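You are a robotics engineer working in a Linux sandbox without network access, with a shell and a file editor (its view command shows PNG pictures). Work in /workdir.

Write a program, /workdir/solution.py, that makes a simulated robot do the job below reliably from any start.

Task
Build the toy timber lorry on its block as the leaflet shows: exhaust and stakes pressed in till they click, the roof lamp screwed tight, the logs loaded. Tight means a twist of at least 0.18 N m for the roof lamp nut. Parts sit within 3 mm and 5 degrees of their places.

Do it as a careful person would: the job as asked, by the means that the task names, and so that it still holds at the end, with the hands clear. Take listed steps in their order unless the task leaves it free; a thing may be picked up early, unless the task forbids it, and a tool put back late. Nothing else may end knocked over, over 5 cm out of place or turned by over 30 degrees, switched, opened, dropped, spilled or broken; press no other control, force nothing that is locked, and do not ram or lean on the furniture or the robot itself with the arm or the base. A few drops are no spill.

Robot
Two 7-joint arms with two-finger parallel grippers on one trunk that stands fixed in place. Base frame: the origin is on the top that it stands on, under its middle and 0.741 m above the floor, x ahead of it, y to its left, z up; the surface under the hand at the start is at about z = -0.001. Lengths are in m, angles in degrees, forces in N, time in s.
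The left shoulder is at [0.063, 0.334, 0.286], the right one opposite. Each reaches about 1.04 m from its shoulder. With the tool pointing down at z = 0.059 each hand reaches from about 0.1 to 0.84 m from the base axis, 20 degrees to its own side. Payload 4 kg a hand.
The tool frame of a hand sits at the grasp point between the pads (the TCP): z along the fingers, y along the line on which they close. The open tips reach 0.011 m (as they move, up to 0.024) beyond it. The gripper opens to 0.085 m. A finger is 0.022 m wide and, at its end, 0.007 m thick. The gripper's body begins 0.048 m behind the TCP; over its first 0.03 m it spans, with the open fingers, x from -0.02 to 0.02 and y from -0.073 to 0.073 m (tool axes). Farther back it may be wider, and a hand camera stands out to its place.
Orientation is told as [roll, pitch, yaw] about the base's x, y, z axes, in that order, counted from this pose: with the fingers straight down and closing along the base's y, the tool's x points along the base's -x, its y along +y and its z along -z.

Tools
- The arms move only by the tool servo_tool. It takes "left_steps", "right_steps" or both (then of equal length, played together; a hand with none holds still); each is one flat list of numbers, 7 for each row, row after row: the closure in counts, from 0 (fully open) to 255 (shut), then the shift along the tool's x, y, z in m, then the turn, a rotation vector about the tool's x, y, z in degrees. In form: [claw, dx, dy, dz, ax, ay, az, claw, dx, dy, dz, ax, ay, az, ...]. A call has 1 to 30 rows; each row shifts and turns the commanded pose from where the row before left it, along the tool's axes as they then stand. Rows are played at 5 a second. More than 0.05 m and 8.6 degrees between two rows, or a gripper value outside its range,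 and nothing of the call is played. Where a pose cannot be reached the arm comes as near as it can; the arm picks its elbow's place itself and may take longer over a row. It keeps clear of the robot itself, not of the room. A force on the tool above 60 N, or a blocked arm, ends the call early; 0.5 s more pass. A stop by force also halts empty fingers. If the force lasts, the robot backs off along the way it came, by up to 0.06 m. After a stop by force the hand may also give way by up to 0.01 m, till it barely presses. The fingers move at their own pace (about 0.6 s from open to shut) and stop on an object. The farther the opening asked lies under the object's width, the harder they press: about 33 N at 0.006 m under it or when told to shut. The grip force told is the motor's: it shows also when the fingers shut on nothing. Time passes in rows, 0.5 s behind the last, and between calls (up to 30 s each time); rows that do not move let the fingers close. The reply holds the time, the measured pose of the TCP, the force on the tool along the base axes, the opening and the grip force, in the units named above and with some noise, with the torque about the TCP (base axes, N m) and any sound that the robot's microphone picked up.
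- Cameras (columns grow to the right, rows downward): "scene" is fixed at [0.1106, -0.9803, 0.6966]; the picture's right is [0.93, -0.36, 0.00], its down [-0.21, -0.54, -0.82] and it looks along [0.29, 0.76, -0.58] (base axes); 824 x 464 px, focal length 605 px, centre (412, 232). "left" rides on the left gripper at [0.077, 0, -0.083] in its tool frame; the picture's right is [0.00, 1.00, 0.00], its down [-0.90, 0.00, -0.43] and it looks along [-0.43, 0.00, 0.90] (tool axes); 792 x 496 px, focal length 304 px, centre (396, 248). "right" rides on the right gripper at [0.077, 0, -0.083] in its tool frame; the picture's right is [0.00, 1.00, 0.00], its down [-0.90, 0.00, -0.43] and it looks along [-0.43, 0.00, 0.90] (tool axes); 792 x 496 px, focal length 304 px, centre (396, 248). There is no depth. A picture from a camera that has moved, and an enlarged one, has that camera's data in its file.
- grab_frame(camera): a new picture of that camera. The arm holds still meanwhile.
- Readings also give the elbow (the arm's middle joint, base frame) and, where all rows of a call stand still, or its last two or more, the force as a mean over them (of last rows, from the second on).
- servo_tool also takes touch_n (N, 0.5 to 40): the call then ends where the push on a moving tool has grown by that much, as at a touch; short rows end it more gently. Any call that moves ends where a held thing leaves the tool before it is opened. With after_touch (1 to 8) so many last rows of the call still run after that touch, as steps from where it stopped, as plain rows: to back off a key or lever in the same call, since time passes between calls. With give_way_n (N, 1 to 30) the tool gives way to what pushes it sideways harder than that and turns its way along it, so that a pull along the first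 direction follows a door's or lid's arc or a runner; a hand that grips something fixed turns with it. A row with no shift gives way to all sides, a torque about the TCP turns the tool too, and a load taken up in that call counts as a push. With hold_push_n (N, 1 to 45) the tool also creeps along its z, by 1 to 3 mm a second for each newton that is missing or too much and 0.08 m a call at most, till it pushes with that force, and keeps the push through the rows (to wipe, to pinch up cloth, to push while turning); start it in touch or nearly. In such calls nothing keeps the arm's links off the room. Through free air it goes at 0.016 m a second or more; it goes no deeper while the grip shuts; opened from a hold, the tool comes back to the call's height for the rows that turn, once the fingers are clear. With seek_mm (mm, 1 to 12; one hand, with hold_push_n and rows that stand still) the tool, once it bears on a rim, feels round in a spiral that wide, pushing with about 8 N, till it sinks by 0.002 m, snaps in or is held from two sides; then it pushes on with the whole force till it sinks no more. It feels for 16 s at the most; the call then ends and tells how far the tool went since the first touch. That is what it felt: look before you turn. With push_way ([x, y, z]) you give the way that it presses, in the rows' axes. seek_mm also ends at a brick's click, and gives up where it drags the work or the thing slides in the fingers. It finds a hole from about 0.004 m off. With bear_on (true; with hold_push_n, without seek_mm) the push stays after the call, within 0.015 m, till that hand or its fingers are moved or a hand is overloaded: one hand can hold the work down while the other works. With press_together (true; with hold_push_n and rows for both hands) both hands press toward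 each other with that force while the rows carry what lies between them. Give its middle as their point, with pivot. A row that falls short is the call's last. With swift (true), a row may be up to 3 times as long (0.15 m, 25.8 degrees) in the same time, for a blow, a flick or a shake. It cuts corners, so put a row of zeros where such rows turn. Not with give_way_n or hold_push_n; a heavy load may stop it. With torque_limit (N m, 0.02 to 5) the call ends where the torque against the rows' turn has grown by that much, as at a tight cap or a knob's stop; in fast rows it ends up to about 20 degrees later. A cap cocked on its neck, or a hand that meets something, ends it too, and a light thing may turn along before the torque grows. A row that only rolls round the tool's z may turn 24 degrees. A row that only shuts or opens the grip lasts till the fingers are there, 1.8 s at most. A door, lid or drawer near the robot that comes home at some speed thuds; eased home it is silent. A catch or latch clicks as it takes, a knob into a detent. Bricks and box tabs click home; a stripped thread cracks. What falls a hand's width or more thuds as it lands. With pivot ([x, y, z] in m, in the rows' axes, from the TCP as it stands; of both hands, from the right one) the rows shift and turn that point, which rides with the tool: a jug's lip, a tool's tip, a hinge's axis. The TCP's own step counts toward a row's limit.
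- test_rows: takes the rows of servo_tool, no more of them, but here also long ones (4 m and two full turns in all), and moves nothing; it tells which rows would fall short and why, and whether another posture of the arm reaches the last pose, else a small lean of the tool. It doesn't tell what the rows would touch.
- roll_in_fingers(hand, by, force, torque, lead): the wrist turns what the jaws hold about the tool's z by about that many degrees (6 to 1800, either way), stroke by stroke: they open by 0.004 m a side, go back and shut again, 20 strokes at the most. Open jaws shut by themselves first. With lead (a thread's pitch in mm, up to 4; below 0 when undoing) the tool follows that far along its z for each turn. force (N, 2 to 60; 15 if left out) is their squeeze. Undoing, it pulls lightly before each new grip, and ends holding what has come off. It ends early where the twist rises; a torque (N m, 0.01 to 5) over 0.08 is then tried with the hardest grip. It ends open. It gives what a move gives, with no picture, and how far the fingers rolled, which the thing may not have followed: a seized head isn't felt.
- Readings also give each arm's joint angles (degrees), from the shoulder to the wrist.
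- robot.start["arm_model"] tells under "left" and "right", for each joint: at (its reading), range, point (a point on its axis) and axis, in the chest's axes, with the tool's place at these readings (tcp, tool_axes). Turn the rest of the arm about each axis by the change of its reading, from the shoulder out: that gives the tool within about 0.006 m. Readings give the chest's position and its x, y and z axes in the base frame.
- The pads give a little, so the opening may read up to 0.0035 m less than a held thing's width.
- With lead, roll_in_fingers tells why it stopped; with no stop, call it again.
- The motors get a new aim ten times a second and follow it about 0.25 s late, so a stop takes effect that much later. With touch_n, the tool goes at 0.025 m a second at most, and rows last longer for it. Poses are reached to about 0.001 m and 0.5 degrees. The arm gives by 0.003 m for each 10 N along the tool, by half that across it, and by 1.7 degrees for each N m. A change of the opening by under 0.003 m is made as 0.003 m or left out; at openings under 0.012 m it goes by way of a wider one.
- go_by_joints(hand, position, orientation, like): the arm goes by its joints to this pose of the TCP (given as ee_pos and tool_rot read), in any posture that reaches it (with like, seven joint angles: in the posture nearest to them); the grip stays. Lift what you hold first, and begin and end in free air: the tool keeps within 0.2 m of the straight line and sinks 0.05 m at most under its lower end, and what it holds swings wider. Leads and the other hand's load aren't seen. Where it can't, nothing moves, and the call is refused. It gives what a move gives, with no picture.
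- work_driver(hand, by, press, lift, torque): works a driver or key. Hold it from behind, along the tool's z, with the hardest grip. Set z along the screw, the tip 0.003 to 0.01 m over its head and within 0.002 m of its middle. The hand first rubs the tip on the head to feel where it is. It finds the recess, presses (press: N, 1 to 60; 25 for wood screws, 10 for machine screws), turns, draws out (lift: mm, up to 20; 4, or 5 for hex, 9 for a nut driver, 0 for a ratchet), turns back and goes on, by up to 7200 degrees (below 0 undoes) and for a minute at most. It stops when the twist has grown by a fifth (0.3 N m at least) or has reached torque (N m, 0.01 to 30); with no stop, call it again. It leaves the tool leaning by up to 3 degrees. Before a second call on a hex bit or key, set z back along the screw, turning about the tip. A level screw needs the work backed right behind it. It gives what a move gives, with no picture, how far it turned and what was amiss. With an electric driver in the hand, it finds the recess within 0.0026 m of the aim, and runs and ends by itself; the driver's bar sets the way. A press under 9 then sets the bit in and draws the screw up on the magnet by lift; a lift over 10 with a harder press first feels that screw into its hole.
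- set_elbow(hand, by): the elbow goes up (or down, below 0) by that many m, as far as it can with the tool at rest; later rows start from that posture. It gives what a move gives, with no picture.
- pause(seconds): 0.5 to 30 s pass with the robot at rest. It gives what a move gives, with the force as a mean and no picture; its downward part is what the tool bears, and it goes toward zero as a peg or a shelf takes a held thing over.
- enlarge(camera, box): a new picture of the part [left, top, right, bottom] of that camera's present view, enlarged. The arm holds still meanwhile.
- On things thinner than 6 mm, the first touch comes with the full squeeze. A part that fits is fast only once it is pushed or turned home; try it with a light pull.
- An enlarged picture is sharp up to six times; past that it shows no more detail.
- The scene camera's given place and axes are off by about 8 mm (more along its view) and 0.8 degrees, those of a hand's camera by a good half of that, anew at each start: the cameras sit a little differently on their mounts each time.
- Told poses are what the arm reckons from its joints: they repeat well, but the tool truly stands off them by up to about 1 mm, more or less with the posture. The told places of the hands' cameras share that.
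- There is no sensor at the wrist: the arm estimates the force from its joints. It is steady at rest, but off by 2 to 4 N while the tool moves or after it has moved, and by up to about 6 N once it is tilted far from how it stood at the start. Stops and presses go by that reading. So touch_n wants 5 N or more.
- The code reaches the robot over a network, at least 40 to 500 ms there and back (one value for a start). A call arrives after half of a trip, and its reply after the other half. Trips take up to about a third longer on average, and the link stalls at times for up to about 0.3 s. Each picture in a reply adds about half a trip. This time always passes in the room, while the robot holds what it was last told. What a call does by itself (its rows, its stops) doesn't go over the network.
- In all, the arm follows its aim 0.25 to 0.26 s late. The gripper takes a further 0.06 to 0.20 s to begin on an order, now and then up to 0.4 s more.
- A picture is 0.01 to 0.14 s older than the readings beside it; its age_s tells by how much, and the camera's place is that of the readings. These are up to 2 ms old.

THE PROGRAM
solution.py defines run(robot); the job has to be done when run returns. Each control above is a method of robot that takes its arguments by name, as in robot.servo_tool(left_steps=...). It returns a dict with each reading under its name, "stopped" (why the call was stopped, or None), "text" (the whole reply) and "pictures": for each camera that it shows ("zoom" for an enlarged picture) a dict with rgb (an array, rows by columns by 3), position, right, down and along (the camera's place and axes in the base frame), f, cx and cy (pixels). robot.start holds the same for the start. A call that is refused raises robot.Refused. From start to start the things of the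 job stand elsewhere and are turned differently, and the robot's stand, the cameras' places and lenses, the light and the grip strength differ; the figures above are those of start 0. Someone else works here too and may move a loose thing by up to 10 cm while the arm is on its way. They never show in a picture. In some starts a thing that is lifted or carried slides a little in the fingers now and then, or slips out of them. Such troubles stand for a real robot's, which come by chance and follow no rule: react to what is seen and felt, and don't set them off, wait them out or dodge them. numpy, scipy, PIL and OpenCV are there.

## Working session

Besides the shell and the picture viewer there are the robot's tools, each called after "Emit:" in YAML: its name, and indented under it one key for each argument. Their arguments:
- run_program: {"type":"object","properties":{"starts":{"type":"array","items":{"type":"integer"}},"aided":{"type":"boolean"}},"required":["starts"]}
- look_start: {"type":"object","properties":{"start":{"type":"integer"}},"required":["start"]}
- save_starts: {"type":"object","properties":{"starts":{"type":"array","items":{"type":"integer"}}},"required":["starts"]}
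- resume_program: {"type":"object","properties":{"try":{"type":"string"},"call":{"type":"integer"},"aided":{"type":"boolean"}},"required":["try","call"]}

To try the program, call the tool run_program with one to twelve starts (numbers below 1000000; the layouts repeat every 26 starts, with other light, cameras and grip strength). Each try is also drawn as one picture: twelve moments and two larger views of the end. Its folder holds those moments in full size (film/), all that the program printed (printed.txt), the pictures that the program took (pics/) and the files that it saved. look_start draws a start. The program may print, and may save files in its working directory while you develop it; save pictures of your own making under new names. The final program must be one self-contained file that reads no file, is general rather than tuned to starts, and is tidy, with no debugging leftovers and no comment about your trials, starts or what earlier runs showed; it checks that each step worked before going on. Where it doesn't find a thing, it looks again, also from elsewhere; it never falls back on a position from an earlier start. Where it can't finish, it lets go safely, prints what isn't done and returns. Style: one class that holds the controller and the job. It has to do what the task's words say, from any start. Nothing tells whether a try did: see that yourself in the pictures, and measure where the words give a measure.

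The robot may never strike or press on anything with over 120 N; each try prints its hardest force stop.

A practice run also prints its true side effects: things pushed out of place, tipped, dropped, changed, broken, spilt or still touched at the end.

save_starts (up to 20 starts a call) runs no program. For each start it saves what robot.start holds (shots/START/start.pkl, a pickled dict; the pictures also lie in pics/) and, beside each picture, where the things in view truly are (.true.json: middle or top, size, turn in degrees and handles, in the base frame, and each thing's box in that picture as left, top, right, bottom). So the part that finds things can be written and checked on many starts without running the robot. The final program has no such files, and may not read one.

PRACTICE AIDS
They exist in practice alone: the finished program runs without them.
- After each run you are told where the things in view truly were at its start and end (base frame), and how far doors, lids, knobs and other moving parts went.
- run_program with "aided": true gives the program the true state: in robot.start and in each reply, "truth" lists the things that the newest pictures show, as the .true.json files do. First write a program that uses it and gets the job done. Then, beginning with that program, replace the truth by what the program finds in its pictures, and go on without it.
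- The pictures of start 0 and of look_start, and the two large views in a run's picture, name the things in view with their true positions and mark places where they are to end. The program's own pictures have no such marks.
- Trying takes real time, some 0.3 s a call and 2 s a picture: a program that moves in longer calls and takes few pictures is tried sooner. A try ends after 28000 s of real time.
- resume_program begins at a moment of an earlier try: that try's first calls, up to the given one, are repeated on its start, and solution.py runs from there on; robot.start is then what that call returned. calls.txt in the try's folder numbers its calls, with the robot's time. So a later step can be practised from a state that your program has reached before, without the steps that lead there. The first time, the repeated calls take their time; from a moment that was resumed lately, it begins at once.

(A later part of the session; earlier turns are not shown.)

```bash
cd /workdir; sed -n 521,1000p solution.py
```

```text
        contrast = np.sqrt(np.hypot(xx - yy, 2 * xy)) / view.level * 1e4
        least = (view.grain + 0.006) * 1e4
        edges = cv2.Canny((contrast * np.cos(way)).astype(np.int16), (contrast * np.sin(way)).astype(np.int16),
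                          least, 2 * least, L2gradient=True) > 0
        aligned = [edges & (np.abs(np.cos(way - k * np.pi / 8)) > 0.94) for k in range(8)]
        view.gaps = np.stack([cv2.distanceTransform(np.uint8(~a), cv2.DIST_L2, 3).clip(0, 60) for a in aligned])
        view.gaps = np.uint8(view.gaps * 4)
    return view.gaps


def match(shape, pose, shifts, views, slack, others=(), most=80):
    """For each shift of the pose, the share of the shape's edges that lie within the slack of an edge in the views."""
    total, count = np.zeros(len(shifts)), 0
    for view in views:
        own, _, normals, scale = edge_samples(view, shape, pose, others, most)
        way = np.round(np.arctan2(normals[:, 1], normals[:, 0]) * 8 / np.pi).astype(int) % 8
        pixels = np.clip(np.round(project(view, apply(pose, own) + shifts[:, None])[0]), 0, view.limit).astype(int)
        gaps = edge_gaps(view)[way, pixels[..., 1], pixels[..., 0]] * (scale / 4)
        total, count = total + np.maximum(1 - (gaps / (slack + scale)) ** 2, 0).sum(axis=1), count + len(own)
    return total / max(count, most / 4)


# ---------------------------------------------------------------- the arms' geometry

DOWN = np.diag([-1.0, 1.0, -1.0, 1.0])
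JOINT_LIMITS = np.array([168, 120, 170, 141, 160, 111, 169])


def tool_pose(place, yaw=0.0, pitch=0.0, roll=0.0):
    """The tool's pose from its place and the angles that the robot tells."""
    return pose_of(Rotation.from_euler("xyz", (roll, pitch, yaw), degrees=True).as_matrix(), place) @ DOWN


def aloft(tool):
    """The tool pose raised, where need be, to a height that clears the work and the leaflet."""
    return raised(tool, max(0.34 - tool[2, 3], 0))


def backed(tool, by):
    """The tool drawn back as nearly upward as it can go without sweeping the pads across what lies between them."""
    return shift(*by * unit(Z - tool[:3, 1] * tool[2, 1])) @ tool


def make_arm(model, chest):
    """The arm's joint axes, joint points and tool pose with all joints at zero."""
    axes, points = unit(np.array(model["axis"], float)), np.array(model["point"], float) + chest
    tool = pose_of(Rotation.from_matrix(np.array(model["tool_axes"]).T).as_matrix(), np.add(model["tcp"], chest))
    for i, angle in enumerate(model["at"]):
        back = shift(*points[i]) @ turn(axes[i], -angle) @ shift(*-points[i])
        axes[i:], points[i:], tool = axes[i:] @ back[:3, :3].T, apply(back, points[i:]), back @ tool
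    return SimpleNamespace(axes=axes, points=points, tool=tool)


def forward(arm, joints):
    """The tool's pose at these joint angles."""
    pose = np.eye(4)
    for axis, point, angle in zip(arm.axes, arm.points, joints):
        pose = pose @ shift(*point) @ turn(axis, angle) @ shift(*-point)
    return pose @ arm.tool


def elbow_and_wrist(arm, tool):
    """Where the raised elbow and the wrist are for a tool pose."""
    shoulder = np.r_[arm.points[0, :2], arm.points[1, 2]]
    upper, fore = np.diff(arm.points[[1, 3, 5], 2])
    wrist = apply(tool, Z * (arm.points[5, 2] - arm.tool[2, 3]))
    way, apart = unit(wrist - shoulder), np.linalg.norm(wrist - shoulder)
    along = (apart ** 2 + upper ** 2 - fore ** 2) / (2 * apart)
    return shoulder + way * along + unit(Z - way * way[2]) * np.sqrt(max(upper ** 2 - along ** 2, 0)), wrist


def posture(arm, tools):
    """Joint angles, with the elbow up, for tool poses, and the margin in degrees to the joints' ends and the robot's posts."""
    tools = np.asarray(tools)
    shoulder, elbow, wrist = arm.points[[1, 3, 5]]
    upper, fore, aside = elbow[2] - shoulder[2], wrist[2] - elbow[2], wrist[1] - arm.points[0, 1]
    sense = np.sign(arm.axes.sum(axis=1))
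    to_wrist = tools[..., :3, 3] - tools[..., :3, 2] * (arm.tool[2, 3] - wrist[2]) - (*arm.points[0, :2], shoulder[2])
    out = np.sqrt(np.maximum((to_wrist[..., :2] ** 2).sum(axis=-1) - aside ** 2, 1e-6))
    swing = np.arctan2(to_wrist[..., 1], to_wrist[..., 0]) - np.arctan2(aside, out)
    cosine = (out ** 2 + to_wrist[..., 2] ** 2 - upper ** 2 - fore ** 2) / (2 * upper * fore)
    bend = np.arccos(np.clip(cosine, -1, 1))
    lean = np.arctan2(out, to_wrist[..., 2]) - np.arctan2(fore * np.sin(bend), upper + fore * np.cos(bend))
    forearm = Rotation.from_euler("ZY", np.stack([swing, lean + bend], axis=-1).reshape(-1, 2)).as_matrix()
    rest = forearm.reshape(tools[..., :3, :3].shape).swapaxes(-1, -2) @ tools[..., :3, :3] @ arm.tool[:3, :3].T
    joints = np.degrees(np.stack([swing, lean, 0 * lean, bend, np.arctan2(rest[..., 1, 2], rest[..., 0, 2]),
                                  np.arccos(np.clip(rest[..., 2, 2], -1, 1)),
                                  np.arctan2(rest[..., 2, 1], -rest[..., 2, 0])], axis=-1)) * sense
    margin = (JOINT_LIMITS - np.abs(joints)).min(axis=-1)
    for post, radius in ((MAST, 0.1), (arm.points[0, :2] * (1, -1), 0.125)):
        to_post, stretch = post - arm.points[0, :2], to_wrist[..., :2]
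        nearest = stretch * np.clip(stretch @ to_post / (stretch ** 2).sum(axis=-1), 0, 1)[..., None]
        margin = np.minimum(margin, (np.linalg.norm(nearest - to_post, axis=-1) - radius) / (4 * MM))
    return joints, np.minimum(margin, np.minimum(np.degrees(bend) - 18, np.abs(joints[..., 5]) - 14))


def strain(joints, margin):
    """A cost for postures near the joints' ends or folded up over the shoulder."""
    return np.maximum(25 - margin, 0) / 12 + np.maximum(5 - joints[..., 1], 0) / 15


# ---------------------------------------------------------------- finding things in pictures

def locate_board(views):
    """The rough pose of the green board, whichever way round, and how well the views bear it out."""
    cell = 0.01
    ground = grid(np.arange(-0.2, 1.2, cell), np.arange(-0.9, 0.9, cell), [0.01])
    green, seen = np.zeros((2, len(ground)), np.float32)
    for view in views:
        visible = in_sight(view, ground)
        dark_green = np.log(colours_at(view, ground[visible]) + 3) @ (-1, 1.15, -0.3) + 0.725
        green[visible] += np.clip(dark_green / 0.08, -1, 1)
        seen[visible] += 1
    evidence = (green / np.maximum(seen, 1)).reshape(140, -1)
    around = grid(*[np.arange(-50, 51) * cell] * 2, [0])
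    best = (-np.inf, None)
    for yaw in range(-180, 0, 3):
        beyond = (np.abs(apply(turn(Z, -yaw), around)[:, :2]) - BOARD_SIZE / 2).max(axis=1)
        kernel = np.select([beyond < -0.05, beyond < 0, beyond < 0.05], [0.25, 1, -1]).reshape(101, 101)
        scores = cv2.filter2D(evidence, -1, kernel / kernel[kernel > 0].sum(), borderType=cv2.BORDER_CONSTANT).ravel()
        scores[ground[:, 0] < 0.15] = -1
        if scores.max() > best[0]:
            best = (scores.max(), shift(*ground[scores.argmax()]) @ turn(Z, yaw))
    return best[::-1]


def best_match(shape, poses, shifts, views, slack, others=(), most=80):
    """The best of the poses, each tried with every shift, and its score."""
    scores = np.array([match(shape, pose, shifts, views, slack, others, most) for pose in poses])
    i, j = np.unravel_index(scores.argmax(), scores.shape)
    return shift(*shifts[j]) @ poses[i], scores[i, j]


def square(reach, step, heights=(0,)):
    """Level shifts up to the reach, at each of the heights."""
    ticks = np.arange(-round(reach / step), round(reach / step) + 1) * step
    return grid(ticks, ticks, heights)


def fit_board(rough, views):
    fits = []
    for way in (0, 180):
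        poses = [rough @ turn(Z, way + angle) for angle in range(-3, 4)]
        start = best_match(BOARD, poses, square(0.03, 5 * MM, (-0.01, 0, 0.01)), views, 5 * MM)[0]
        fits.append(fit(BOARD, start, views, [0.02, 0.02, 0.01, 0.01, 0.01, 2], reach=8 * MM))
    return max(fits, key=lambda found: found.share)


def fit_leaflet(board, views):
    """The leaflet leans back behind the board."""
    poses = [board @ shift(0, 0.21, -7 * MM) @ turn(Z, angle) @ turn(X, 60.4) for angle in range(-16, 17, 2)]
    start = best_match(LEAFLET, poses, square(0.09, 6 * MM), views, 5 * MM, most=120)[0]
    return fit(LEAFLET, start, views, [0.02, 0.02, 2 * MM, 1, 0.01, 3], reach=8 * MM, axes=board)


def hues_at(view, points):
    return np.log(colours_at(view, points) + 3) @ HUES


def note_backdrop(view, board, others):
    """Notes in the view the hues of the board's green and of the table."""
    spots = square(0.6, 0.012)
    beyond = (np.abs(spots[:, :2]) - BOARD_SIZE / 2).max(axis=1)
    spots = apply(board, spots)
    seen = in_sight(view, spots, others)
    mat, table = (hues_at(view, spots[seen & part]) for part in (beyond < -0.01, (beyond > 0.02) & (beyond < 0.2)))
    usual = np.array([0.6, 0.27, 0.15])
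    view.table = np.median(table, axis=0) if len(table) > 30 else None
    if len(mat) > 30:
        view.mat = np.median(mat[mat[:, 1] <= np.percentile(mat[:, 1], 40)], axis=0)
    else:
        view.mat = (np.median(np.log(view.rgb[::8, ::8] + 3), axis=(0, 1)) @ HUES if view.table is None else view.table) - usual
    view.table = view.mat + usual if view.table is None else view.table


def likeness(view, points, paints):
    """How likely it is, by the colour alone, that the view shows one of the paints at the points."""
    hues = hues_at(view, points) - view.mat
    classes = dict(PAINTS, mat=((0, 0, 0), (0.3, 0.04, 0.05)), table=(view.table - view.mat, (0.15, 0.04, 0.06)))
    density = {name: (1 + (((hues - mean) / spread) ** 2).sum(axis=1) / 6) ** -4.5 / np.prod(spread)
               for name, (mean, spread) in classes.items()}
    own = sum(density[name] for name in paints if name in density)
    return own / (own + density["mat"] + density["table"] + 0.3 * sum(density.values()) - 0.3 * own + 0.3)


def main_paints(kind):
    return {"wheel set": ["tyre", "cream"], "cab": ["red", "cream"]}.get(kind, SHAPES[kind].paint[:1])


def resting(shape, face):
    """The shape's pose when it lies on that face, with its heart over the origin."""
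    x, y, _ = apply(face, shape.heart)
    return shift(-x, -y, -apply(face, shape.box)[:, 2].min()) @ face


def footprint(shape, pose, cell):
    """The cells that the shape covers as seen from above."""
    spots = square(shape.size * 1.3 + 0.02, cell)
    return np.uint8(np.isfinite(top_of([(shape, pose)], spots))).reshape(round(len(spots) ** 0.5), -1)


def edge_field(image):
    """Two planes that tell the doubled direction of the image's edges, each edge with a strength near 1."""
    gx, gy = (cv2.Sobel(np.float32(image), cv2.CV_32F, dx, 1 - dx, scale=1 / 8).reshape(*image.shape[:2], -1) for dx in (1, 0))
    field = ((gx + 1j * gy) ** 2).sum(axis=2)
    field /= np.abs(field) + 0.04 ** 2
    return np.stack([field.real, field.imag])


def correlate(image, kernel):
    return cv2.filter2D(image, -1, np.float32(kernel), borderType=cv2.BORDER_CONSTANT)


def perches(shape, pose, spots, spot):
    """How a part at a spot may lie: level and, where the ground has a step, leaning on that."""
    near = spots[np.linalg.norm(spots[..., :2] - spot[:2], axis=2) < 0.8 * shape.size + 5 * MM]
    low, step = near[:, 2].min(), np.ptp(near[:, 2])
    if not 5 * MM < step < 0.016:
        return [shift(*spot)]
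    uphill = unit((near[:, 2] - near[:, 2].mean()) @ (near - spot) * (1, 1, 0))
    lean = np.degrees(np.arctan2(step, 0.75 * np.ptp(apply(pose, shape.box) @ uphill)))
    height = apply(pose, shape.heart)[2]
    return [shift(*spot), shift(*spot[:2], low + 0.65 * step + height) @ turn(np.cross(uphill, Z), lean) @ shift(z=-height)]


def propose(kind, face, views, spots, others, most):
    """Rough poses at which the colours and edges in the views suggest a part that lies on this face."""
    shape, rest, size = SHAPES[kind], resting(SHAPES[kind], face), spots.shape[:2]
    points = spots.reshape(-1, 3) + apply(rest, shape.heart) * Z
    clues, count = np.zeros((3, len(points)), np.float32), np.zeros(len(points), np.float32)
    for view in views:
        seen = in_sight(view, points, others)
        clues[0, seen] += likeness(view, points[seen], main_paints(kind))
        clues[1:, seen] += edge_field(np.log(colours_at(view, points) + 3).reshape(*size, 3)).reshape(2, -1)[:, seen]
        count[seen] += 1
    chances, *edges = (clues / np.maximum(count, 1)).reshape(3, *size)
    cell = np.linalg.norm(spots[0, 1, :2] - spots[0, 0, :2])
    upright = kind in SPINS and abs(face[2, :3] @ SPINS[kind]) > 0.9
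    yaws, scores = [0] if upright else np.arange(0, 180, 4 if shape.size > 0.1 else 6 if shape.size > 0.05 else 15), []
    for yaw in yaws:
        inside = footprint(shape, turn(Z, yaw) @ rest, cell)
        rim, border = cv2.dilate(inside, np.ones((9, 9))) - cv2.dilate(inside, np.ones((3, 3))), edge_field(inside)
        scores.append(np.maximum(correlate(chances, inside / inside.sum() - 0.8 * rim / rim.sum()), 0)
                      + 0.5 * sum(map(correlate, edges, border / np.hypot(*border).sum())))
    scores = np.array(scores)
    best, found = scores.max(axis=0), []
    while len(found) < most and best.max() > 0.1:
        i, j = np.unravel_index(best.argmax(), best.shape)
        yaw = yaws[scores[:, i, j].argmax()]
        found.append((best[i, j], perches(shape, turn(Z, yaw) @ rest, spots, spots[i, j]), yaw, rest))
        best[np.linalg.norm(spots[..., :2] - spots[i, j, :2], axis=2) < np.clip(0.6 * shape.size, 0.02, 0.04)] = 0
    return found


def painted(view, shape, pose, others, ticks, grow):
    """Points on the shape that the view shows, their paints, and the area that each stands for."""
    eye, (pixels, depths) = view.camera[:3, 3], project(view, apply(pose, shape.box))
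    rays = rays_through(view, grid(*np.linspace(pixels.min(axis=0), pixels.max(axis=0), ticks).T))
    depth, solid = cast(shape, apply(inverse(pose), eye), rays @ pose[:3, :3], grow)
    points, paints = eye + rays[depth < 9] * depth[depth < 9, None], shape.paint[solid[depth < 9]]
    seen = in_sight(view, points, others)
    return points[seen], paints[seen], np.ptp(pixels, axis=0).prod() * (depths.mean() / view.f / ticks) ** 2


def colouring(shape, pose, views, others):
    """How well the colours in the views suit the shape at this pose, from 0 to 1."""
    chances = [np.zeros(1)]
    for view in views:
        points, paints, _ = painted(view, shape, pose, others, 24, -0.5 * MM)
        chances += [likeness(view, points[paints == paint], [paint]) for paint in PAINTS if paint in paints]
    return np.concatenate(chances).mean()


def rating(shape, found, views, others):
    """Rates a fit by edges and colours together. Edges that run on beyond the ends of a log belong to something else."""
    value = found.share + 0.5 * min(colouring(shape, found.pose, views, others), 0.5)
    if shape is SHAPES["log"]:
        here, *slid = match(shape, found.pose, np.outer((0, -0.025, 0.025), found.pose[:3, 0]), views, 0.5 * MM, others)
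        value -= 3 * max(np.mean(slid) / (here + 1e-6) - 0.77, 0)
    return value


def red_misfit(shape, pose, views, others):
    """The area in square mm over which the views show plain red where the shape has none, or not even a pale red where it has."""
    misfit = 0.0
    for view in views if "red" in shape.paint else []:
        points, paints, area = painted(view, shape, pose, others, 48, 0.0)
        redness = hues_at(view, points)[:, 1] - view.mat[1]
        misfit += np.where(np.isin(paints, ("red", "hole")), redness < 0.27, redness > 0.45).sum() * area / MM ** 2
    return misfit


def showing(views, shape, pose, most=3):
    """The views that show the shape best."""
    shown = [(in_sight(view, apply(pose, shape.box)).mean() * (1 + 0.2 * view.f / project(view, pose[:3, 3])[1] * MM), i)
             for i, view in enumerate(views)]
    return [views[i] for share, i in sorted(shown, reverse=True)[:most] if share > 0.3]


def examine(kind, proposal, views, others):
    """Fits a proposal to the edges, each way round, and rates it by edges and colours together."""
    shape, (_, places, yaw, rest) = SHAPES[kind], proposal
    views = showing(views, shape, places[0] @ turn(Z, yaw) @ rest)
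    if not views:
        return None
    sides = np.ptp(apply(rest, shape.box)[:, :2], axis=0)
    upright = kind in SPINS and abs(rest[2, :3] @ SPINS[kind]) > 0.9
    ways = [0] if upright or kind in LOOSE_FITS else range(0, 360, 90 if sides.max() < 1.4 * sides.min() else 180)
    turns = [0] if upright else np.arange(-3, 4) * (2 if shape.size > 0.1 else 4 if shape.size > 0.05 else 10)
    shifts = square(np.clip(0.33 * shape.size, 9 * MM, 0.024), 2.5 * MM)
    starts = [best_match(shape, [place @ turn(Z, yaw + way + angle) @ rest for angle in turns], shifts, views, 3 * MM, others)
              for way in ways for place in places]
    if max(score for _, score in starts) < 0.4:
        return None
    fits = [fit(shape, pose, views, [6 * MM, 6 * MM, 3 * MM, 8, 8, 10], others) for pose, score in starts
            if score > max(score for _, score in starts) - 0.12]
    best = max(fits, key=lambda found: found.support)
    best.rating = rating(shape, best, views, others)
    return best


def apart(shape, pose, poses):
    """Whether a part at the pose leaves room for its like at the other poses."""
    core = np.r_[[shape.heart], shape.bulges[:, :3]]
    return all(np.linalg.norm(points[0] - shape.heart) > 0.011 and (distance(shape, points) < 0).mean() < 0.2
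               for points in (apply(inverse(other) @ pose, core) for other in poses))


def detect(kind, count, views, spots, others, taken=(), hints=()):
    """Up to so many parts of a kind, at the hinted poses or over a grid of spots, apart from the poses already taken."""
    shape, found = SHAPES[kind], []
    for pose in hints:
        one = fit(shape, pose, showing(views, shape, pose) or views[:1], [3 * MM, 3 * MM, 0.3 * MM, 0.3, 0.3, 1], others)
        one.rating, one.hint = rating(shape, one, views, others), 1
        if one.rating > 0.9 and apart(shape, one.pose, taken) and len(found) < count:
            found.append(one)
    if len(found) == count:
        return found
    for faces, sure in ((RESTS[kind][:1], 1.0), (RESTS[kind][1:], 1.05)):
        proposals = [(face, proposal) for face in faces
                     for proposal in propose(kind, FACES[face], views, spots, others, count + len(taken) + 11)]
        proposals = sorted(proposals, key=lambda pair: -pair[1][0])[:count + len(taken) + max(11, 3 * len(faces))]
        for rank, (face, proposal) in enumerate(proposals):
            if sum(one.rating > sure for one in found) >= count and (
                    rank > count + 2 or proposal[0] < 0.7 * min(one.hint for one in found)):
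                break
            one = examine(kind, proposal, views, others)
            if one and apart(shape, one.pose, taken):
                one.rating, one.hint = one.rating - (0.15 if shape.size > 0.1 else 0.03) * (face > 0), proposal[0]
                ranked, found = sorted(found + [one], key=lambda other: -other.rating), []
                for other in ranked:
                    if len(found) < count and apart(shape, other.pose, [kept.pose for kept in found]):
                        found.append(other)
        if sum(one.rating > 1.0 for one in found) >= count and kind != "nut":
            break
    return [one for one in found if one.rating > 0.72]


def tumbled(kind, views, spot, others):
    """The best fit of a part that may lean any way on the things around a spot.

    For each of many attitudes, the colours tell where in space the part might be, and the edges choose among these places.
    """
    shape, cell, dice = SHAPES[kind], 5 * MM, np.random.default_rng(0)
    points = spot + grid(range(-32, 32), range(-32, 32), range(-2, 30)) * cell
    chances, count = np.zeros((2, len(points)), np.float32)
    alike = [body for body in others if np.isin(body[0].paint, main_paints(kind)).any()]
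    for view in views:
        seen = in_sight(view, points, others)
        telling = in_sight(view, 2 * points[seen] - view.camera[:3, 3], alike)
        chances[seen] += likeness(view, points[seen], main_paints(kind)) * np.where(telling, 1, 0.4)
        count[seen] += 1
    chances = np.pad((chances / np.maximum(count, 1.5)).reshape(64, 64, 32) ** 2, 32)
    core = dice.uniform(shape.low, shape.high, (1000, 3))
    core = core[distance(shape, core) < -MM][:40] - shape.heart

    def placed(attitude):
        scores = sum(chances[i:i + 64, j:j + 64, k:k + 32] for i, j, k in np.round(attitude.apply(core) / cell).astype(int) + 32)
        best = np.argpartition(-scores.ravel(), (0, 400))[:400]
        pose = pose_of(attitude.as_matrix(), points[best[0]] - attitude.apply(shape.heart))
        scores = 0.5 * scores.ravel()[best] / len(core) + match(shape, pose, points[best] - points[best[0]], views, 4 * MM)
        return scores.max(), shift(*points[best[scores.argmax()]] - points[best[0]]) @ pose

    def ranked(attitudes):
        return [pose for _, pose in sorted(map(placed, attitudes), key=lambda pair: -pair[0])]

    fits, twins = [], [pose for other, pose in others if other is shape]
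    for pose in ranked(Rotation.from_quat(dice.normal(size=(300 if kind in SPINS else 700, 4))))[:10]:
        for spread in (0.2, 0.1, 0.05):
            nudges = Rotation.from_rotvec(np.r_[np.zeros((1, 3)), dice.normal(0, spread, (15, 3))])
            pose = ranked(nudges * Rotation.from_matrix(pose[:3, :3]))[0]
        pose = best_match(shape, look_alikes(kind, pose), square(4 * MM, 2 * MM, np.arange(-2, 3) * 2 * MM), views, 2 * MM, others)[0]
        fits.append(fit(shape, pose, views, [6 * MM] * 3 + [10] * 3, others))
        fits[-1].rating = rating(shape, fits[-1], views, others) * apart(shape, fits[-1].pose, twins)
    return max(fits, key=lambda found: found.rating)


# ---------------------------------------------------------------- grips and steps

# Where a part can be pinched: the point between the pads, the closing line, the width there, how far the fingertips
# may reach beyond the point (best first) and a cost. Lengths are in mm. A makeshift only serves to lay the part anew.
MAKESHIFT = 10
PINCHES = {
    "underframe": [((5, 0, 11), Y, 40, (6, 2), 0), ((-10, 0, 11), Y, 40, (6, 2), 0.7), ((5, 0, 11), Z, 22, (6,), 2),
                   ((50, 0, 55), X, 8, (9, 4), MAKESHIFT)] + [((x, 0, 11), Y, 40, (6, 2), MAKESHIFT) for x in (-56, -98, 94)],
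    "wheel set": [((0, 37.85, 15), Y, 13.3, (5.5, 3.5), 0), ((0, 37.85, 0), X, 46, (4,), 6), ((0, 0, 0), X, 8, (9, 5), MAKESHIFT)],
    "deck": [((x, 0, 6), Y, 58, (3.5, 1.5), cost) for x, cost in ((16, 1), (21, 0.5), (27, 0), (11, 1.5), (-25, 4))]
            + [((x, 0, 6), Y, 58, (3.5, 1.5), MAKESHIFT + abs(x) / 30) for x in (-100, -60, 65, 100)],
    "exhaust": [((0, 0, 38), Y, 14, (9, 2.5), 0), ((0, 0, 38), Z, 76, (3,), MAKESHIFT)],
    "bonnet": [((0, 0, 14), Y, 43.9, (5, 1, -3), 0), ((0.5, 0, 14), X, 44.9, (5, 1, -3), 2), ((0, 0, 13.9), Z, 27.8, (5, -3), 2)],
    "cab": [((0, 0, 32), Y, 57.2, (4, -3), 0), ((0, 0, 32), X, 53.3, (4, -3), 2), ((0, 0, 27), Z, 54, (3, -4), 2)],
    "nut": [((0, 0, 7.5), Y, 30, (5, 3), 0), ((0, 0, 10), Y, 30, (3,), 1), ((0, 0, 13), Y, 30, (4,), MAKESHIFT)],
    "stake": [((0, 0, 33), Y, 12, (9, 2.5), 0), ((0, 0, 25), Z, 50, (3,), MAKESHIFT), ((0, 0, 18), Y, 12, (9, 2.5), MAKESHIFT)],
    "log": [((x, 0, 0), Y, 16.3, (5.3, 3, 1.8), cost) for x, cost in ((0, 0), (12, 1), (40, MAKESHIFT))],
}

# The leaflet's steps: the part, the part that takes it, its place on the block, and how deep it goes in (mm).
STEPS = ([("underframe", "block", (0, 0, 30), 9)] + [("wheel set", "underframe", (x, 0, 45), 14) for x in (72, -30, -82)]
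         + [("deck", "underframe", (0, 0, 52), 77), ("exhaust", "deck", (9, -19, 54), 10), ("bonnet", "deck", (96, 0, 64), 9),
            ("cab", "deck", (45.5, 0, 64), 65), ("nut", "cab", (50, 0, 118), 11)]
         + [("stake", "deck", (x, y, 54), 10) for x, y in STAKE_HOLES]
         + [("log", "deck", place, 40) for place in ((-57, -8, 72.2), (-57, 8, 72.2), (-57, 0, 86.2))])
PRESS_FITS, LOOSE_FITS, UPRIGHTS = ("exhaust", "stake"), ("wheel set", "log"), ("exhaust", "stake", "nut")
THREAD, PITCH, TWIST = 12 * MM, 1.5 * MM, 0.26
ORIGINS = {"block": (0, 0, 0), **{kind: place for kind, _, place, _ in STEPS}}
SOCKETS = {"stake": [shift(x * MM, -0.095, 2 * MM) for x in (185.5, 229.5, 273.5, 317.5)],
           "exhaust": [shift(-0.3005, 0.1215, 2 * MM)]}


@lru_cache
def grips_of(kind):
    """The tool poses, in a part's own axes, at which it can be held, with their widths and costs."""
    grips = []
    for point, closing, width, reaches, cost in PINCHES[kind]:
        ahead = -X if closing is Z else -Z
        straight = pose_of(np.c_[np.cross(closing, ahead), closing, ahead], np.array(point) * MM)
        for tilt, flip, rank, aside in grid(range(0, 360, 15), (0, 180), range(len(reaches)), (0, -8, 8)):
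            if aside == 0 or tilt % 90:
                pose = straight @ turn(Y, tilt) @ turn(Z, flip) @ shift(aside * MM, 0, reaches[rank] * MM - finger_reach(width * MM))
                grips.append((pose, width * MM, cost + 0.6 * rank + 1.5 * (aside != 0) + 0.4 * (tilt != 0)))
    return SimpleNamespace(**dict(zip(("poses", "widths", "costs"), map(np.array, zip(*grips)))))


@lru_cache
def symmetries(kind):
    """The turns that leave a part as it is."""
    spins = [turn(SPINS[kind], angle) for angle in range(0, 360, 10)] if kind in SPINS else [np.eye(4)]
    return np.array(spins + [spin @ turn(Z, 180) for spin in spins if kind in LOOSE_FITS])


@lru_cache
def skin_of(kind):
    """Points that outline a part."""
    shape = SHAPES[kind]
    return np.r_[shape.edge[evenly(len(shape.edge), 150)], shape.bulges[::4, :3]]


def holds(thing, tools, width):
    """Whether both pads get a good hold of the part, at each of an array of tool poses."""
    pads = grid((-8 * MM, 0, 8 * MM), (-width / 2, width / 2), [finger_reach(width) - 4.5 * MM], [1])
    points = (pads @ (inverse(thing.pose) @ tools).transpose(0, 2, 1))[..., :3]
    return distance(thing.shape, points.reshape(-1, 3)).reshape(-1, 3, 2).min(axis=1).max(axis=1) < 1.5 * MM


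def unspun(kind, pose, like):
    """The same pose of a round part, spun to come as near as it can to another pose."""
    if kind not in SPINS:
        return pose
    return pose @ turn(SPINS[kind], np.degrees(rotvec(inverse(pose) @ like) @ SPINS[kind]))


def levelled(kind, pose):
    """The same pose of a round part, spun so that one of its own axes lies level."""
    if kind not in SPINS or abs(pose[2, :3] @ SPINS[kind]) > 0.999:
        return pose
    across = X if SPINS[kind] is Y else Y
    angle = np.degrees(np.arctan2(-pose[2, :3] @ across, pose[2, :3] @ np.cross(SPINS[kind], across)))
    return pose @ turn(SPINS[kind], (angle + 90) % 180 - 90)
```

```bash
cd /workdir; sed -n 1001,1400p solution.py
```

```text
def squared(kind, pose):
    """The pose of a part, tipped about its heart until one of its own axes is upright."""
    pose = levelled(kind, pose)
    up = np.abs(pose[2, :3]).argmax()
    axis, heart = np.cross(pose[:3, up] * np.sign(pose[2, up]), Z), apply(pose, SHAPES[kind].heart)
    return shift(*heart) @ turn(unit(axis), np.degrees(np.arcsin(np.linalg.norm(axis)))) @ shift(*-heart) @ pose


def look_alikes(kind, pose):
    """The poses that a part's outline alone does not tell from this one."""
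    quarters, over = [turn(Z, angle) for angle in (0, 90, 180, 270)], [np.eye(4), turn(Y, 180)]
    turns = {"nut": over + [turn(Y, 90), turn(Y, -90), turn(X, 90), turn(X, -90)], "stake": over, "exhaust": over,
             "block": quarters[::2], "underframe": quarters[::2], "deck": [a @ b for a in over for b in quarters[::2]],
             "bonnet": [a @ b for a in over for b in quarters], "cab": [a @ b for a in FACES for b in quarters]}
    centre = shift(0, 0, 6 * MM) if kind == "deck" else shift(*SHAPES[kind].centre)
    return [pose @ centre @ one @ inverse(centre) for one in turns.get(kind, [np.eye(4)])]


def merged(placed):
    """One shape made of (shape, place) pairs."""
    whole = SimpleNamespace(**{name: np.concatenate([getattr(shape, name) for shape, _ in placed])
                               for name in ("half", "radial", "radius", "paint", "along")})
    whole.middle, whole.edge = (np.vstack([getattr(shape, name) + place for shape, place in placed]) for name in ("middle", "edge"))
    whole.bulges = np.vstack([shape.bulges + np.r_[place, np.zeros(11)] for shape, place in placed])
    return with_bounds(whole)


# ---------------------------------------------------------------- the controller

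HANDS = {"left": 1, "right": -1}
OPEN = 0.0853
MIDDLE = np.array([0.45, 0.0, 0.0])
PICTURE = np.array([792, 496])
SIGHT = np.array([-np.sin(np.radians(9)), 0, np.cos(np.radians(9))])


class Trouble(Exception):
    """A step went wrong; the job may try it again."""


class Unreached(Trouble):
    """The arm could not take up a pose."""


class LorryBuilder:
    def __init__(self, robot):
        self.robot, self.reading = robot, robot.start
        self.arms = {hand: make_arm(robot.start["arm_model"][hand], robot.start["chest position"]) for hand in HANDS}
        self.claws, self.aims = dict.fromkeys(HANDS, 0), {hand: self.tool(hand) for hand in HANDS}
        self.told_mounts = {hand: inverse(self.tool(hand)) @ camera_of(robot.start["pictures"][hand]) for hand in HANDS}
        self.mounts = dict(self.told_mounts)
        self.lenses = {hand: robot.start["pictures"][hand]["f"] for hand in HANDS}
        self.parked, self.avoided = set(), {hand: [] for hand in HANDS}
        self.fixtures = [(STAND, np.eye(4)), (TABLE, shift(z=0.28))]
        self.things, self.held, self.heard, self.trouble = [], None, "", ""
        self.steps = [SimpleNamespace(kind=kind, host=host, place=np.array(place) * MM, depth=depth * MM, part=None, doubt=None)
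                      for kind, host, place, depth in STEPS]
        self.board, self.floor, self.block_lost = None, [], False

    # ------------------------------------------------------------ readings and moves

    def command(self, name, **arguments):
        try:
            reply = getattr(self.robot, name)(**arguments)
        except self.robot.Refused as refusal:
            raise Unreached(str(refusal)) from refusal
        if "left_ee_pos" in reply:
            self.reading = reply
        if "hand" in arguments:
            self.aims[arguments["hand"]] = self.tool(arguments["hand"])
        self.heard += " ".join(row for row in reply["text"].splitlines() if row.startswith("heard"))
        return reply

    def tool(self, hand):
        roll, pitch, yaw = self.reading[hand + "_tool_rot"]
        return tool_pose(self.reading[hand + "_ee_pos"], yaw, pitch, roll)

    def width(self, hand):
        return self.reading[hand + "_width"]

    def joints(self, hand):
        return np.array(self.reading[hand + "_joint angles"], float)

    def set_fingers(self, hand, width):
        self.claws[hand] = int(np.clip(round(255 * (1 - width / OPEN)), 0, 255))
        self.command("servo_tool", **{hand + "_steps": [self.claws[hand]] + [0] * 6})

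    def follow(self, hand, poses, stride=0.035, swing=7.5, **options):
        """Moves the tool straight from pose to pose, in rows no longer than the stride, and tells why it stopped."""
        path, rows = [self.aims[hand]], []
        for pose in poses:
            metres, degrees = offset(pose, path[-1])
            count = int(max(metres / stride, degrees / swing) + 0.999) or 1
            step = difference(pose, path[-1]) / count
            for _ in range(count):
                path.append(nudged(path[-1], step))
                row = inverse(path[-2]) @ path[-1]
                rows.append([self.claws[hand], *row[:3, 3], *np.degrees(rotvec(row))])
        for first in range(0, len(rows), 30):
            stopped = self.command("servo_tool", **{hand + "_steps": np.ravel(rows[first:first + 30]).tolist()}, **options)["stopped"]
            self.note_aim(hand, path[first:first + 31], stopped)
            if stopped or not self.arrived(hand, path[first:first + 31][-1], 0.025, 8):
                return stopped or "fell short"
        return None

    def note_aim(self, hand, path, stopped):
        """Keeps track of the commanded pose, from which the next rows count; the measured one scatters about it."""
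        aim, tool = path[-1], self.tool(hand)
        if stopped and "row's line" in stopped:
            poses = [nudged(a, t * difference(b, a)) for a, b in zip(path, path[1:]) for t in np.arange(1, 6) / 5]
            aim = min(poses, key=lambda pose: np.linalg.norm(pose[:3, 3] - tool[:3, 3]))
        elif stopped:
            aim = tool
        metres, degrees = offset(aim, tool)
        pressing = np.linalg.norm(self.reading[hand + "_contact_force"]) > 4
        if not pressing:
            aim = nudged(aim, difference(tool, aim) * (0.25 if metres < 2.5 * MM and degrees < 1.5 else 1))
        self.aims[hand] = aim

    def arrived(self, hand, goal, metres=4 * MM, degrees=2.0):
        return all(np.less(offset(self.tool(hand), goal), (metres, degrees)))

    def unwind(self, hand, goal):
        """Takes the arm by its joints, in short legs and high up, to the elbow-up posture for a pose."""
        first, last = self.joints(hand), posture(self.arms[hand], goal)[0]
        legs = np.linspace(first, last, int(np.abs(last - first).max() / 70) + 2)[1:]
        for joints, pose in zip(legs, [forward(self.arms[hand], joints) for joints in legs[:-1]] + [goal]):
            angles = Rotation.from_matrix((pose @ DOWN)[:3, :3]).as_euler("xyz", degrees=True)
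            self.command("go_by_joints", hand=hand, position=aloft(pose)[:3, 3].tolist(), orientation=angles.tolist(),
                         like=joints.tolist())

    def raise_elbow(self, hand):
        if elbow_and_wrist(self.arms[hand], self.tool(hand))[0][2] - self.reading[hand + "_elbow"][2] > 0.012:
            self.command("set_elbow", hand=hand, by=0.3)

    def bodies(self, *without):
        """Everything known that stands about, as (shape, pose) pairs."""
        return self.fixtures + [(thing.shape, thing.pose) for thing in self.things
                                if thing is not self.held and all(thing is not other for other in without)]

    def load(self, hand):
        """Points, in the tool's axes, that outline what the hand holds."""
        return apply(self.held.in_hand, skin_of(self.held.kind)) if self.held and self.held.hand == hand else None

    def room_for(self, hand, tool, width, bodies, load=None, far=0.03):
        """The least gap that the hand, its forearm and a load, given in the tool's axes, leave to the bodies."""
        model = hand_model(round(width / MM))
        elbow, wrist = elbow_and_wrist(self.arms[hand], tool)
        links = np.r_[np.linspace(apply(tool, -0.24 * Z), wrist, 3), np.linspace(wrist, elbow, 7)[1:5]]
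        own = model.points if load is None else np.r_[model.points, load]
        radii = np.r_[model.radii, np.zeros(len(own) - len(model.radii)), np.full(len(links), 0.05)]
        return clearance(np.r_[apply(tool, own), links], radii, bodies, far)

    def shunned(self, hand, tools):
        """Which of an array of tool poses lie near, over or under one that the hand has failed at."""
        near = np.zeros(tools.shape[:-2], bool)
        for pose in self.avoided[hand]:
            gaps = np.abs(tools - pose)
            near |= (gaps[..., :3, 3] < (0.02, 0.02, 0.1)).all(axis=-1) & (gaps[..., :3, :3] < 0.25).all(axis=(-1, -2))
        return near

    def forgive(self):
        self.avoided = {hand: [] for hand in HANDS}

    def route(self, hand, goal):
        """Poses that lead past the robot's posts and over everything else to above the goal."""
        arm, start = self.arms[hand], self.tool(hand)
        first, last = posture(arm, [start, goal])[0]
        first[6] += 360 * round((self.joints(hand)[6] - first[6]) / 360)
        count = int(max(np.abs(last - first).max() / 6.5, offset(goal, start)[0] / 0.03)) + 2
        poses = [start] + [forward(arm, joints) for joints in np.linspace(first, last, count)[1:-1]] + [goal]
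        heights = np.linspace(start[2, 3], goal[2, 3], count)
        stand, *bodies = self.bodies()

        def room(i, obstacles):
            return self.room_for(hand, raised(poses[i], heights[i] - poses[i][2, 3]), self.width(hand), obstacles, self.load(hand))

        for i in range(1, count - 1):
            while room(i, [stand]) < 0.02 and poses[i][0, 3] < 0.35:
                poses[i] = shift(0.01) @ poses[i]
            while room(i, bodies) < 0.02 and heights[i] < 0.5:
                heights[i] += 0.015
        heights = np.maximum(heights, np.maximum(np.r_[heights[1:], 0], np.r_[0, heights[:-1]]))
        heights = np.minimum(np.maximum.accumulate(heights), np.maximum.accumulate(heights[::-1])[::-1])
        return [raised(pose, height - pose[2, 3]) for pose, height in zip(poses, heights)]

    def travel(self, hand, goal):
        """Takes the hand to a pose in free air, with the other hand out of the way; a pose out of reach is not tried again."""
        self.park(next(other for other in HANDS if other != hand))
        self.parked.discard(hand)
        try:
            self.fly(hand, goal)
        except Unreached:
            self.avoided[hand].append(goal)
            raise

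    def fly(self, hand, goal):
        self.raise_elbow(hand)
        path = self.route(hand, goal)
        self.follow(hand, path)
        self.check_hold(hand)
        if not self.arrived(hand, path[-1], 10 * MM, 4):
            self.follow(hand, [aloft(self.tool(hand))])
            self.unwind(hand, goal)
            self.check_hold(hand)
            if not self.arrived(hand, aloft(goal), 10 * MM, 4):
                raise Unreached("the arm does not get there")
        if not self.arrived(hand, goal):
            self.follow(hand, [goal], 0.02)
        self.check_hold(hand)
        if not self.arrived(hand, goal, 6 * MM, 3):
            raise Unreached("the arm does not get there")

    def park(self, hand):
        if hand not in self.parked:
            rest = tool_pose((0.33, 0.62 * HANDS[hand], 0.35), 180 + 45 * HANDS[hand])
            self.fly(hand, rest)
            if abs(self.joints(hand)[2]) > 30:
                self.unwind(hand, rest)
            self.parked.add(hand)

    # ------------------------------------------------------------ pictures

    def enlarge(self, hand, left, top, wide):
        wide = min(wide, PICTURE[0])
        size = PICTURE * wide / PICTURE[0]
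        corner = np.clip((left, top), 0, PICTURE - size)
        return self.command("enlarge", camera=hand, box=np.r_[corner, corner + size].tolist())["pictures"]["zoom"]

    def photograph(self, hand, points=None):
        """A view from the hand's camera, enlarged so far that it just shows the points."""
        if points is None:
            picture = self.enlarge(hand, 172, 0, 448)
        else:
            lens = SimpleNamespace(camera=self.tool(hand) @ self.mounts[hand], f=self.lenses[hand], middle=PICTURE / 2)
            pixels = np.clip(project(lens, points)[0], 0, PICTURE)
            size = PICTURE * max((np.ptp(pixels, axis=0) / PICTURE).max(), 1 / 6)
            picture = self.enlarge(hand, *(pixels.min(axis=0) + pixels.max(axis=0) - size) / 2, size[0])
        tool = camera_of(picture) @ inverse(self.told_mounts[hand])
        view = make_view(picture, tool @ self.mounts[hand], [(hand_model(round(self.width(hand) / MM)), tool)])
        view.tool = tool
        if self.floor:
            note_backdrop(view, self.board, self.fixtures[:2])
        return view

    def settle(self):
        self.command("pause", seconds=0.6)

    def calibrate(self, hand):
        """Finds how the camera truly sits on the hand from the look of the finger pads."""
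        self.set_fingers(hand, 0.079)
        self.settle()
        picture = self.enlarge(hand, 216, 215, 360)
        self.told_mounts[hand] = inverse(self.tool(hand)) @ camera_of(picture)
        pads, view = pads_shape(self.width(hand)), make_view(picture, self.told_mounts[hand])
        shifts = grid(*[np.arange(-18, 19, 1.5) * MM] * 3)
        scores = match(pads, np.eye(4), shifts, [view], 1.2 * MM)
        fits = [fit(pads, shift(*shifts[i]), [view], [0.01] * 3 + [0.6] * 3, reach=2 * MM) for i in np.argsort(-scores)[:3]]
        best = max(fits, key=lambda found: found.share)
        self.mounts[hand] = inverse(best.pose) @ self.told_mounts[hand]

    def viewpoint(self, target, span, way=-Z, hands=HANDS):
        """A hand and a tool pose whose camera sees the target from the span, as nearly along the way as can be."""
        angles = grid((-25, 0, 25), (-35, -20, -5, 9, 25, 40), range(0, 360, 15))
        tools = np.tile(np.eye(4), (len(angles), 1, 1))
        tools[:, :3, :3] = Rotation.from_euler("xyz", angles, degrees=True).as_matrix() @ DOWN[:3, :3]
        sights = tools[:, :3, :3] @ SIGHT
        tools[:, :3, 3] = target - span * sights - tools[:, :3, :3] @ self.mounts["left"][:3, 3]
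        options = []
        for hand in hands:
            joints, margin = posture(self.arms[hand], tools)
            cost = (np.degrees(np.arccos(np.clip(sights @ way, -1, 1))) / 12 + np.abs(joints - self.joints(hand)).max(axis=1) / 90
                    + strain(joints, margin) + 0.5 * (hand in self.parked))
            options += [(cost[i], hand, i) for i in np.flatnonzero((margin > 6) & ~self.shunned(hand, tools))]
        bodies = self.bodies()
        for _, hand, i in sorted(options):
            eye = target - span * sights[i]
            if self.room_for(hand, tools[i], self.width(hand), bodies) > 0.02 and not any(
                    cast(shape, apply(inverse(pose), eye), (target - eye)[None] @ pose[:3, :3])[0][0] < 1 - 0.05 / span
                    for shape, pose in bodies if shape is not TABLE):
                return hand, tools[i]
        raise Trouble("no place to look from")

    def look_at(self, target, span, points=None, **wishes):
        hand, tool = self.viewpoint(target, span, **wishes)
        self.travel(hand, tool)
        self.settle()
        return self.photograph(hand, points)

    # ------------------------------------------------------------ the survey

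    def wake(self):
        """Lifts both hands above everything and sets up their cameras."""
        for hand in HANDS:
            self.follow(hand, [aloft(self.tool(hand))])
        for hand in sorted(HANDS, key=lambda h: -HANDS[h] * self.tool(h)[1, 3]):
            self.park(hand)
            self.calibrate(hand)

    def overview(self):
        """Views of the whole board and the table around it, from high up."""
        first = [make_view(picture, camera_of(picture)) for name, picture in self.robot.start["pictures"].items()]
        for view, name in zip(first, self.robot.start["pictures"]):
            if name in HANDS:
                view.covers = [(hand_model(85), view.camera @ inverse(self.told_mounts[name]))]
        views, aims = [], []
        for _ in range(12):
            self.board, score = locate_board(first + views + views)
            spots = [spot for spot in apply(self.board, grid((-0.32, 0, 0.32), (-0.14, 0.14), [0]))
                     if all(np.linalg.norm(spot - aim) > 0.07 for aim in aims)]
            if not spots:
                break
            aims.append(min(spots, key=lambda spot: np.linalg.norm(spot - (aims[-1] if aims else Y))))
            views.append(self.look_at(aims[-1], 0.5))
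        return views

    def survey(self):
        """Finds the board, the leaflet and all the parts."""
        views = self.overview()
        board = fit_board(self.board, views)
        leaflet = fit_leaflet(board.pose, views)
        if board.share < 0.55:
            raise Trouble("the parts board is not to be seen")
        self.board = board.pose
        self.floor = [(BOARD, self.board), (TABLE, raised(self.board, -BOARD_THICKNESS))]
        self.fixtures = [(STAND, np.eye(4)), (LEAFLET, leaflet.pose)] + self.floor
        for view in views:
            note_backdrop(view, self.board, self.fixtures[:2])
        for kind in COUNTS:
            self.discover(kind, views, self.ground(apply(self.board, corners((-0.62, -0.42, 0), (0.55, 0.45, 0)))), 0.95)

    # ------------------------------------------------------------ keeping track of the parts

    def of_kind(self, kind):
        return [thing for thing in self.things if thing.kind == kind]

    def lorry(self):
        """The block and what is built on it."""
        return [(thing.shape, thing.pose) for thing in self.things if thing.placed]

    def screens(self, *without):
        """The bodies that can hide something from a camera."""
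        return [body for body in self.bodies(*without) if body[0] is not TABLE]

    def ground(self, around, cell=3 * MM):
        """A grid of spots on the table and the board that spans the given points."""
        xs, ys = (np.arange(low, high, cell) for low, high in zip(around.min(axis=0)[:2], around.max(axis=0)))
        spots = grid(xs, ys, [0.0])
        spots[:, 2] = np.maximum(np.minimum(top_of(self.floor, spots), self.board[2, 3]), top_of(self.lorry(), spots))
        return spots.reshape(len(xs), len(ys), 3)

    def discover(self, kind, views, spots, sure=np.inf):
        """Adds the missing parts of a kind that the views show."""
        seen, hints = [thing.pose for thing in self.of_kind(kind)], [self.board @ socket for socket in SOCKETS.get(kind, [])]
        for _ in range(2):
            finds = detect(kind, self.missing(kind), views, spots, self.screens(), seen, hints) if self.missing(kind) else []
            seen += [one.pose for one in finds]
            if all([self.adopt(kind, one.pose, one.rating > sure) for one in finds]):
                break

    def missing(self, kind):
        return COUNTS[kind] - len(self.of_kind(kind))

    def adopt(self, kind, pose, sure):
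        """Adds a find to the known parts and tells whether it did; one that is not sure must stand close looks from two sides."""
        thing, views = SimpleNamespace(kind=kind, shape=SHAPES[kind], pose=pose, placed=False, clear=False, tries=0, misses=0), []
        self.things.append(thing)

        def stands(lean, bearing):
            views.append(self.look_at(apply(thing.pose, thing.shape.heart), 0.2 + thing.shape.size, self.around(thing),
                                      way=unit(lean * turn(Z, heading(pose) + bearing)[:3, 0] - Z)))
            return self.refit(thing, views)

        try:
            sure = sure or stands(0.3, 90) and stands(0.45, 250) and self.gap_around(thing, thing.pose, self.lorry()) > -4 * MM
        except Trouble:
            sure = False
        if not sure:
            self.forget(thing)
        return sure

    def forget(self, thing):
        self.things = [other for other in self.things if other is not thing]

    def search(self, kind, near):
        """Looks for a missing part: about the given point from several sides first, then farther and farther around it."""
        missing = self.missing(kind)
        aims = [(near, 0.36, -Z)] + [(near, 0.36, unit(0.55 * turn(Z, angle)[:3, 0] - Z)) for angle in (0, 120, 240)]
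        aims += [(near + 0.2 * turn(Z, angle)[:3, 0], 0.42, -Z) for angle in (0, 90, 180, 270)]
        aims += [(spot, 0.5, -Z) for spot in apply(self.board, grid((-0.42, -0.14, 0.14, 0.42), (-0.24, 0.16), [0]))]
        views = []
        for count, (aim, span, way) in enumerate(aims, 1):
            try:
                views.append(self.look_at(self.ground(np.array([aim, aim + MM]))[0, 0], span, way=way))
            except Trouble:
                continue
            self.discover(kind, views[-3:], self.ground(np.array([aim - 0.6 * span, aim + 0.6 * span])))
            if count == 4 and self.missing(kind) == missing:
                found = tumbled(kind, views, np.r_[near[:2], self.board[2, 3]], self.screens())
                if found.rating > 0.72:
```

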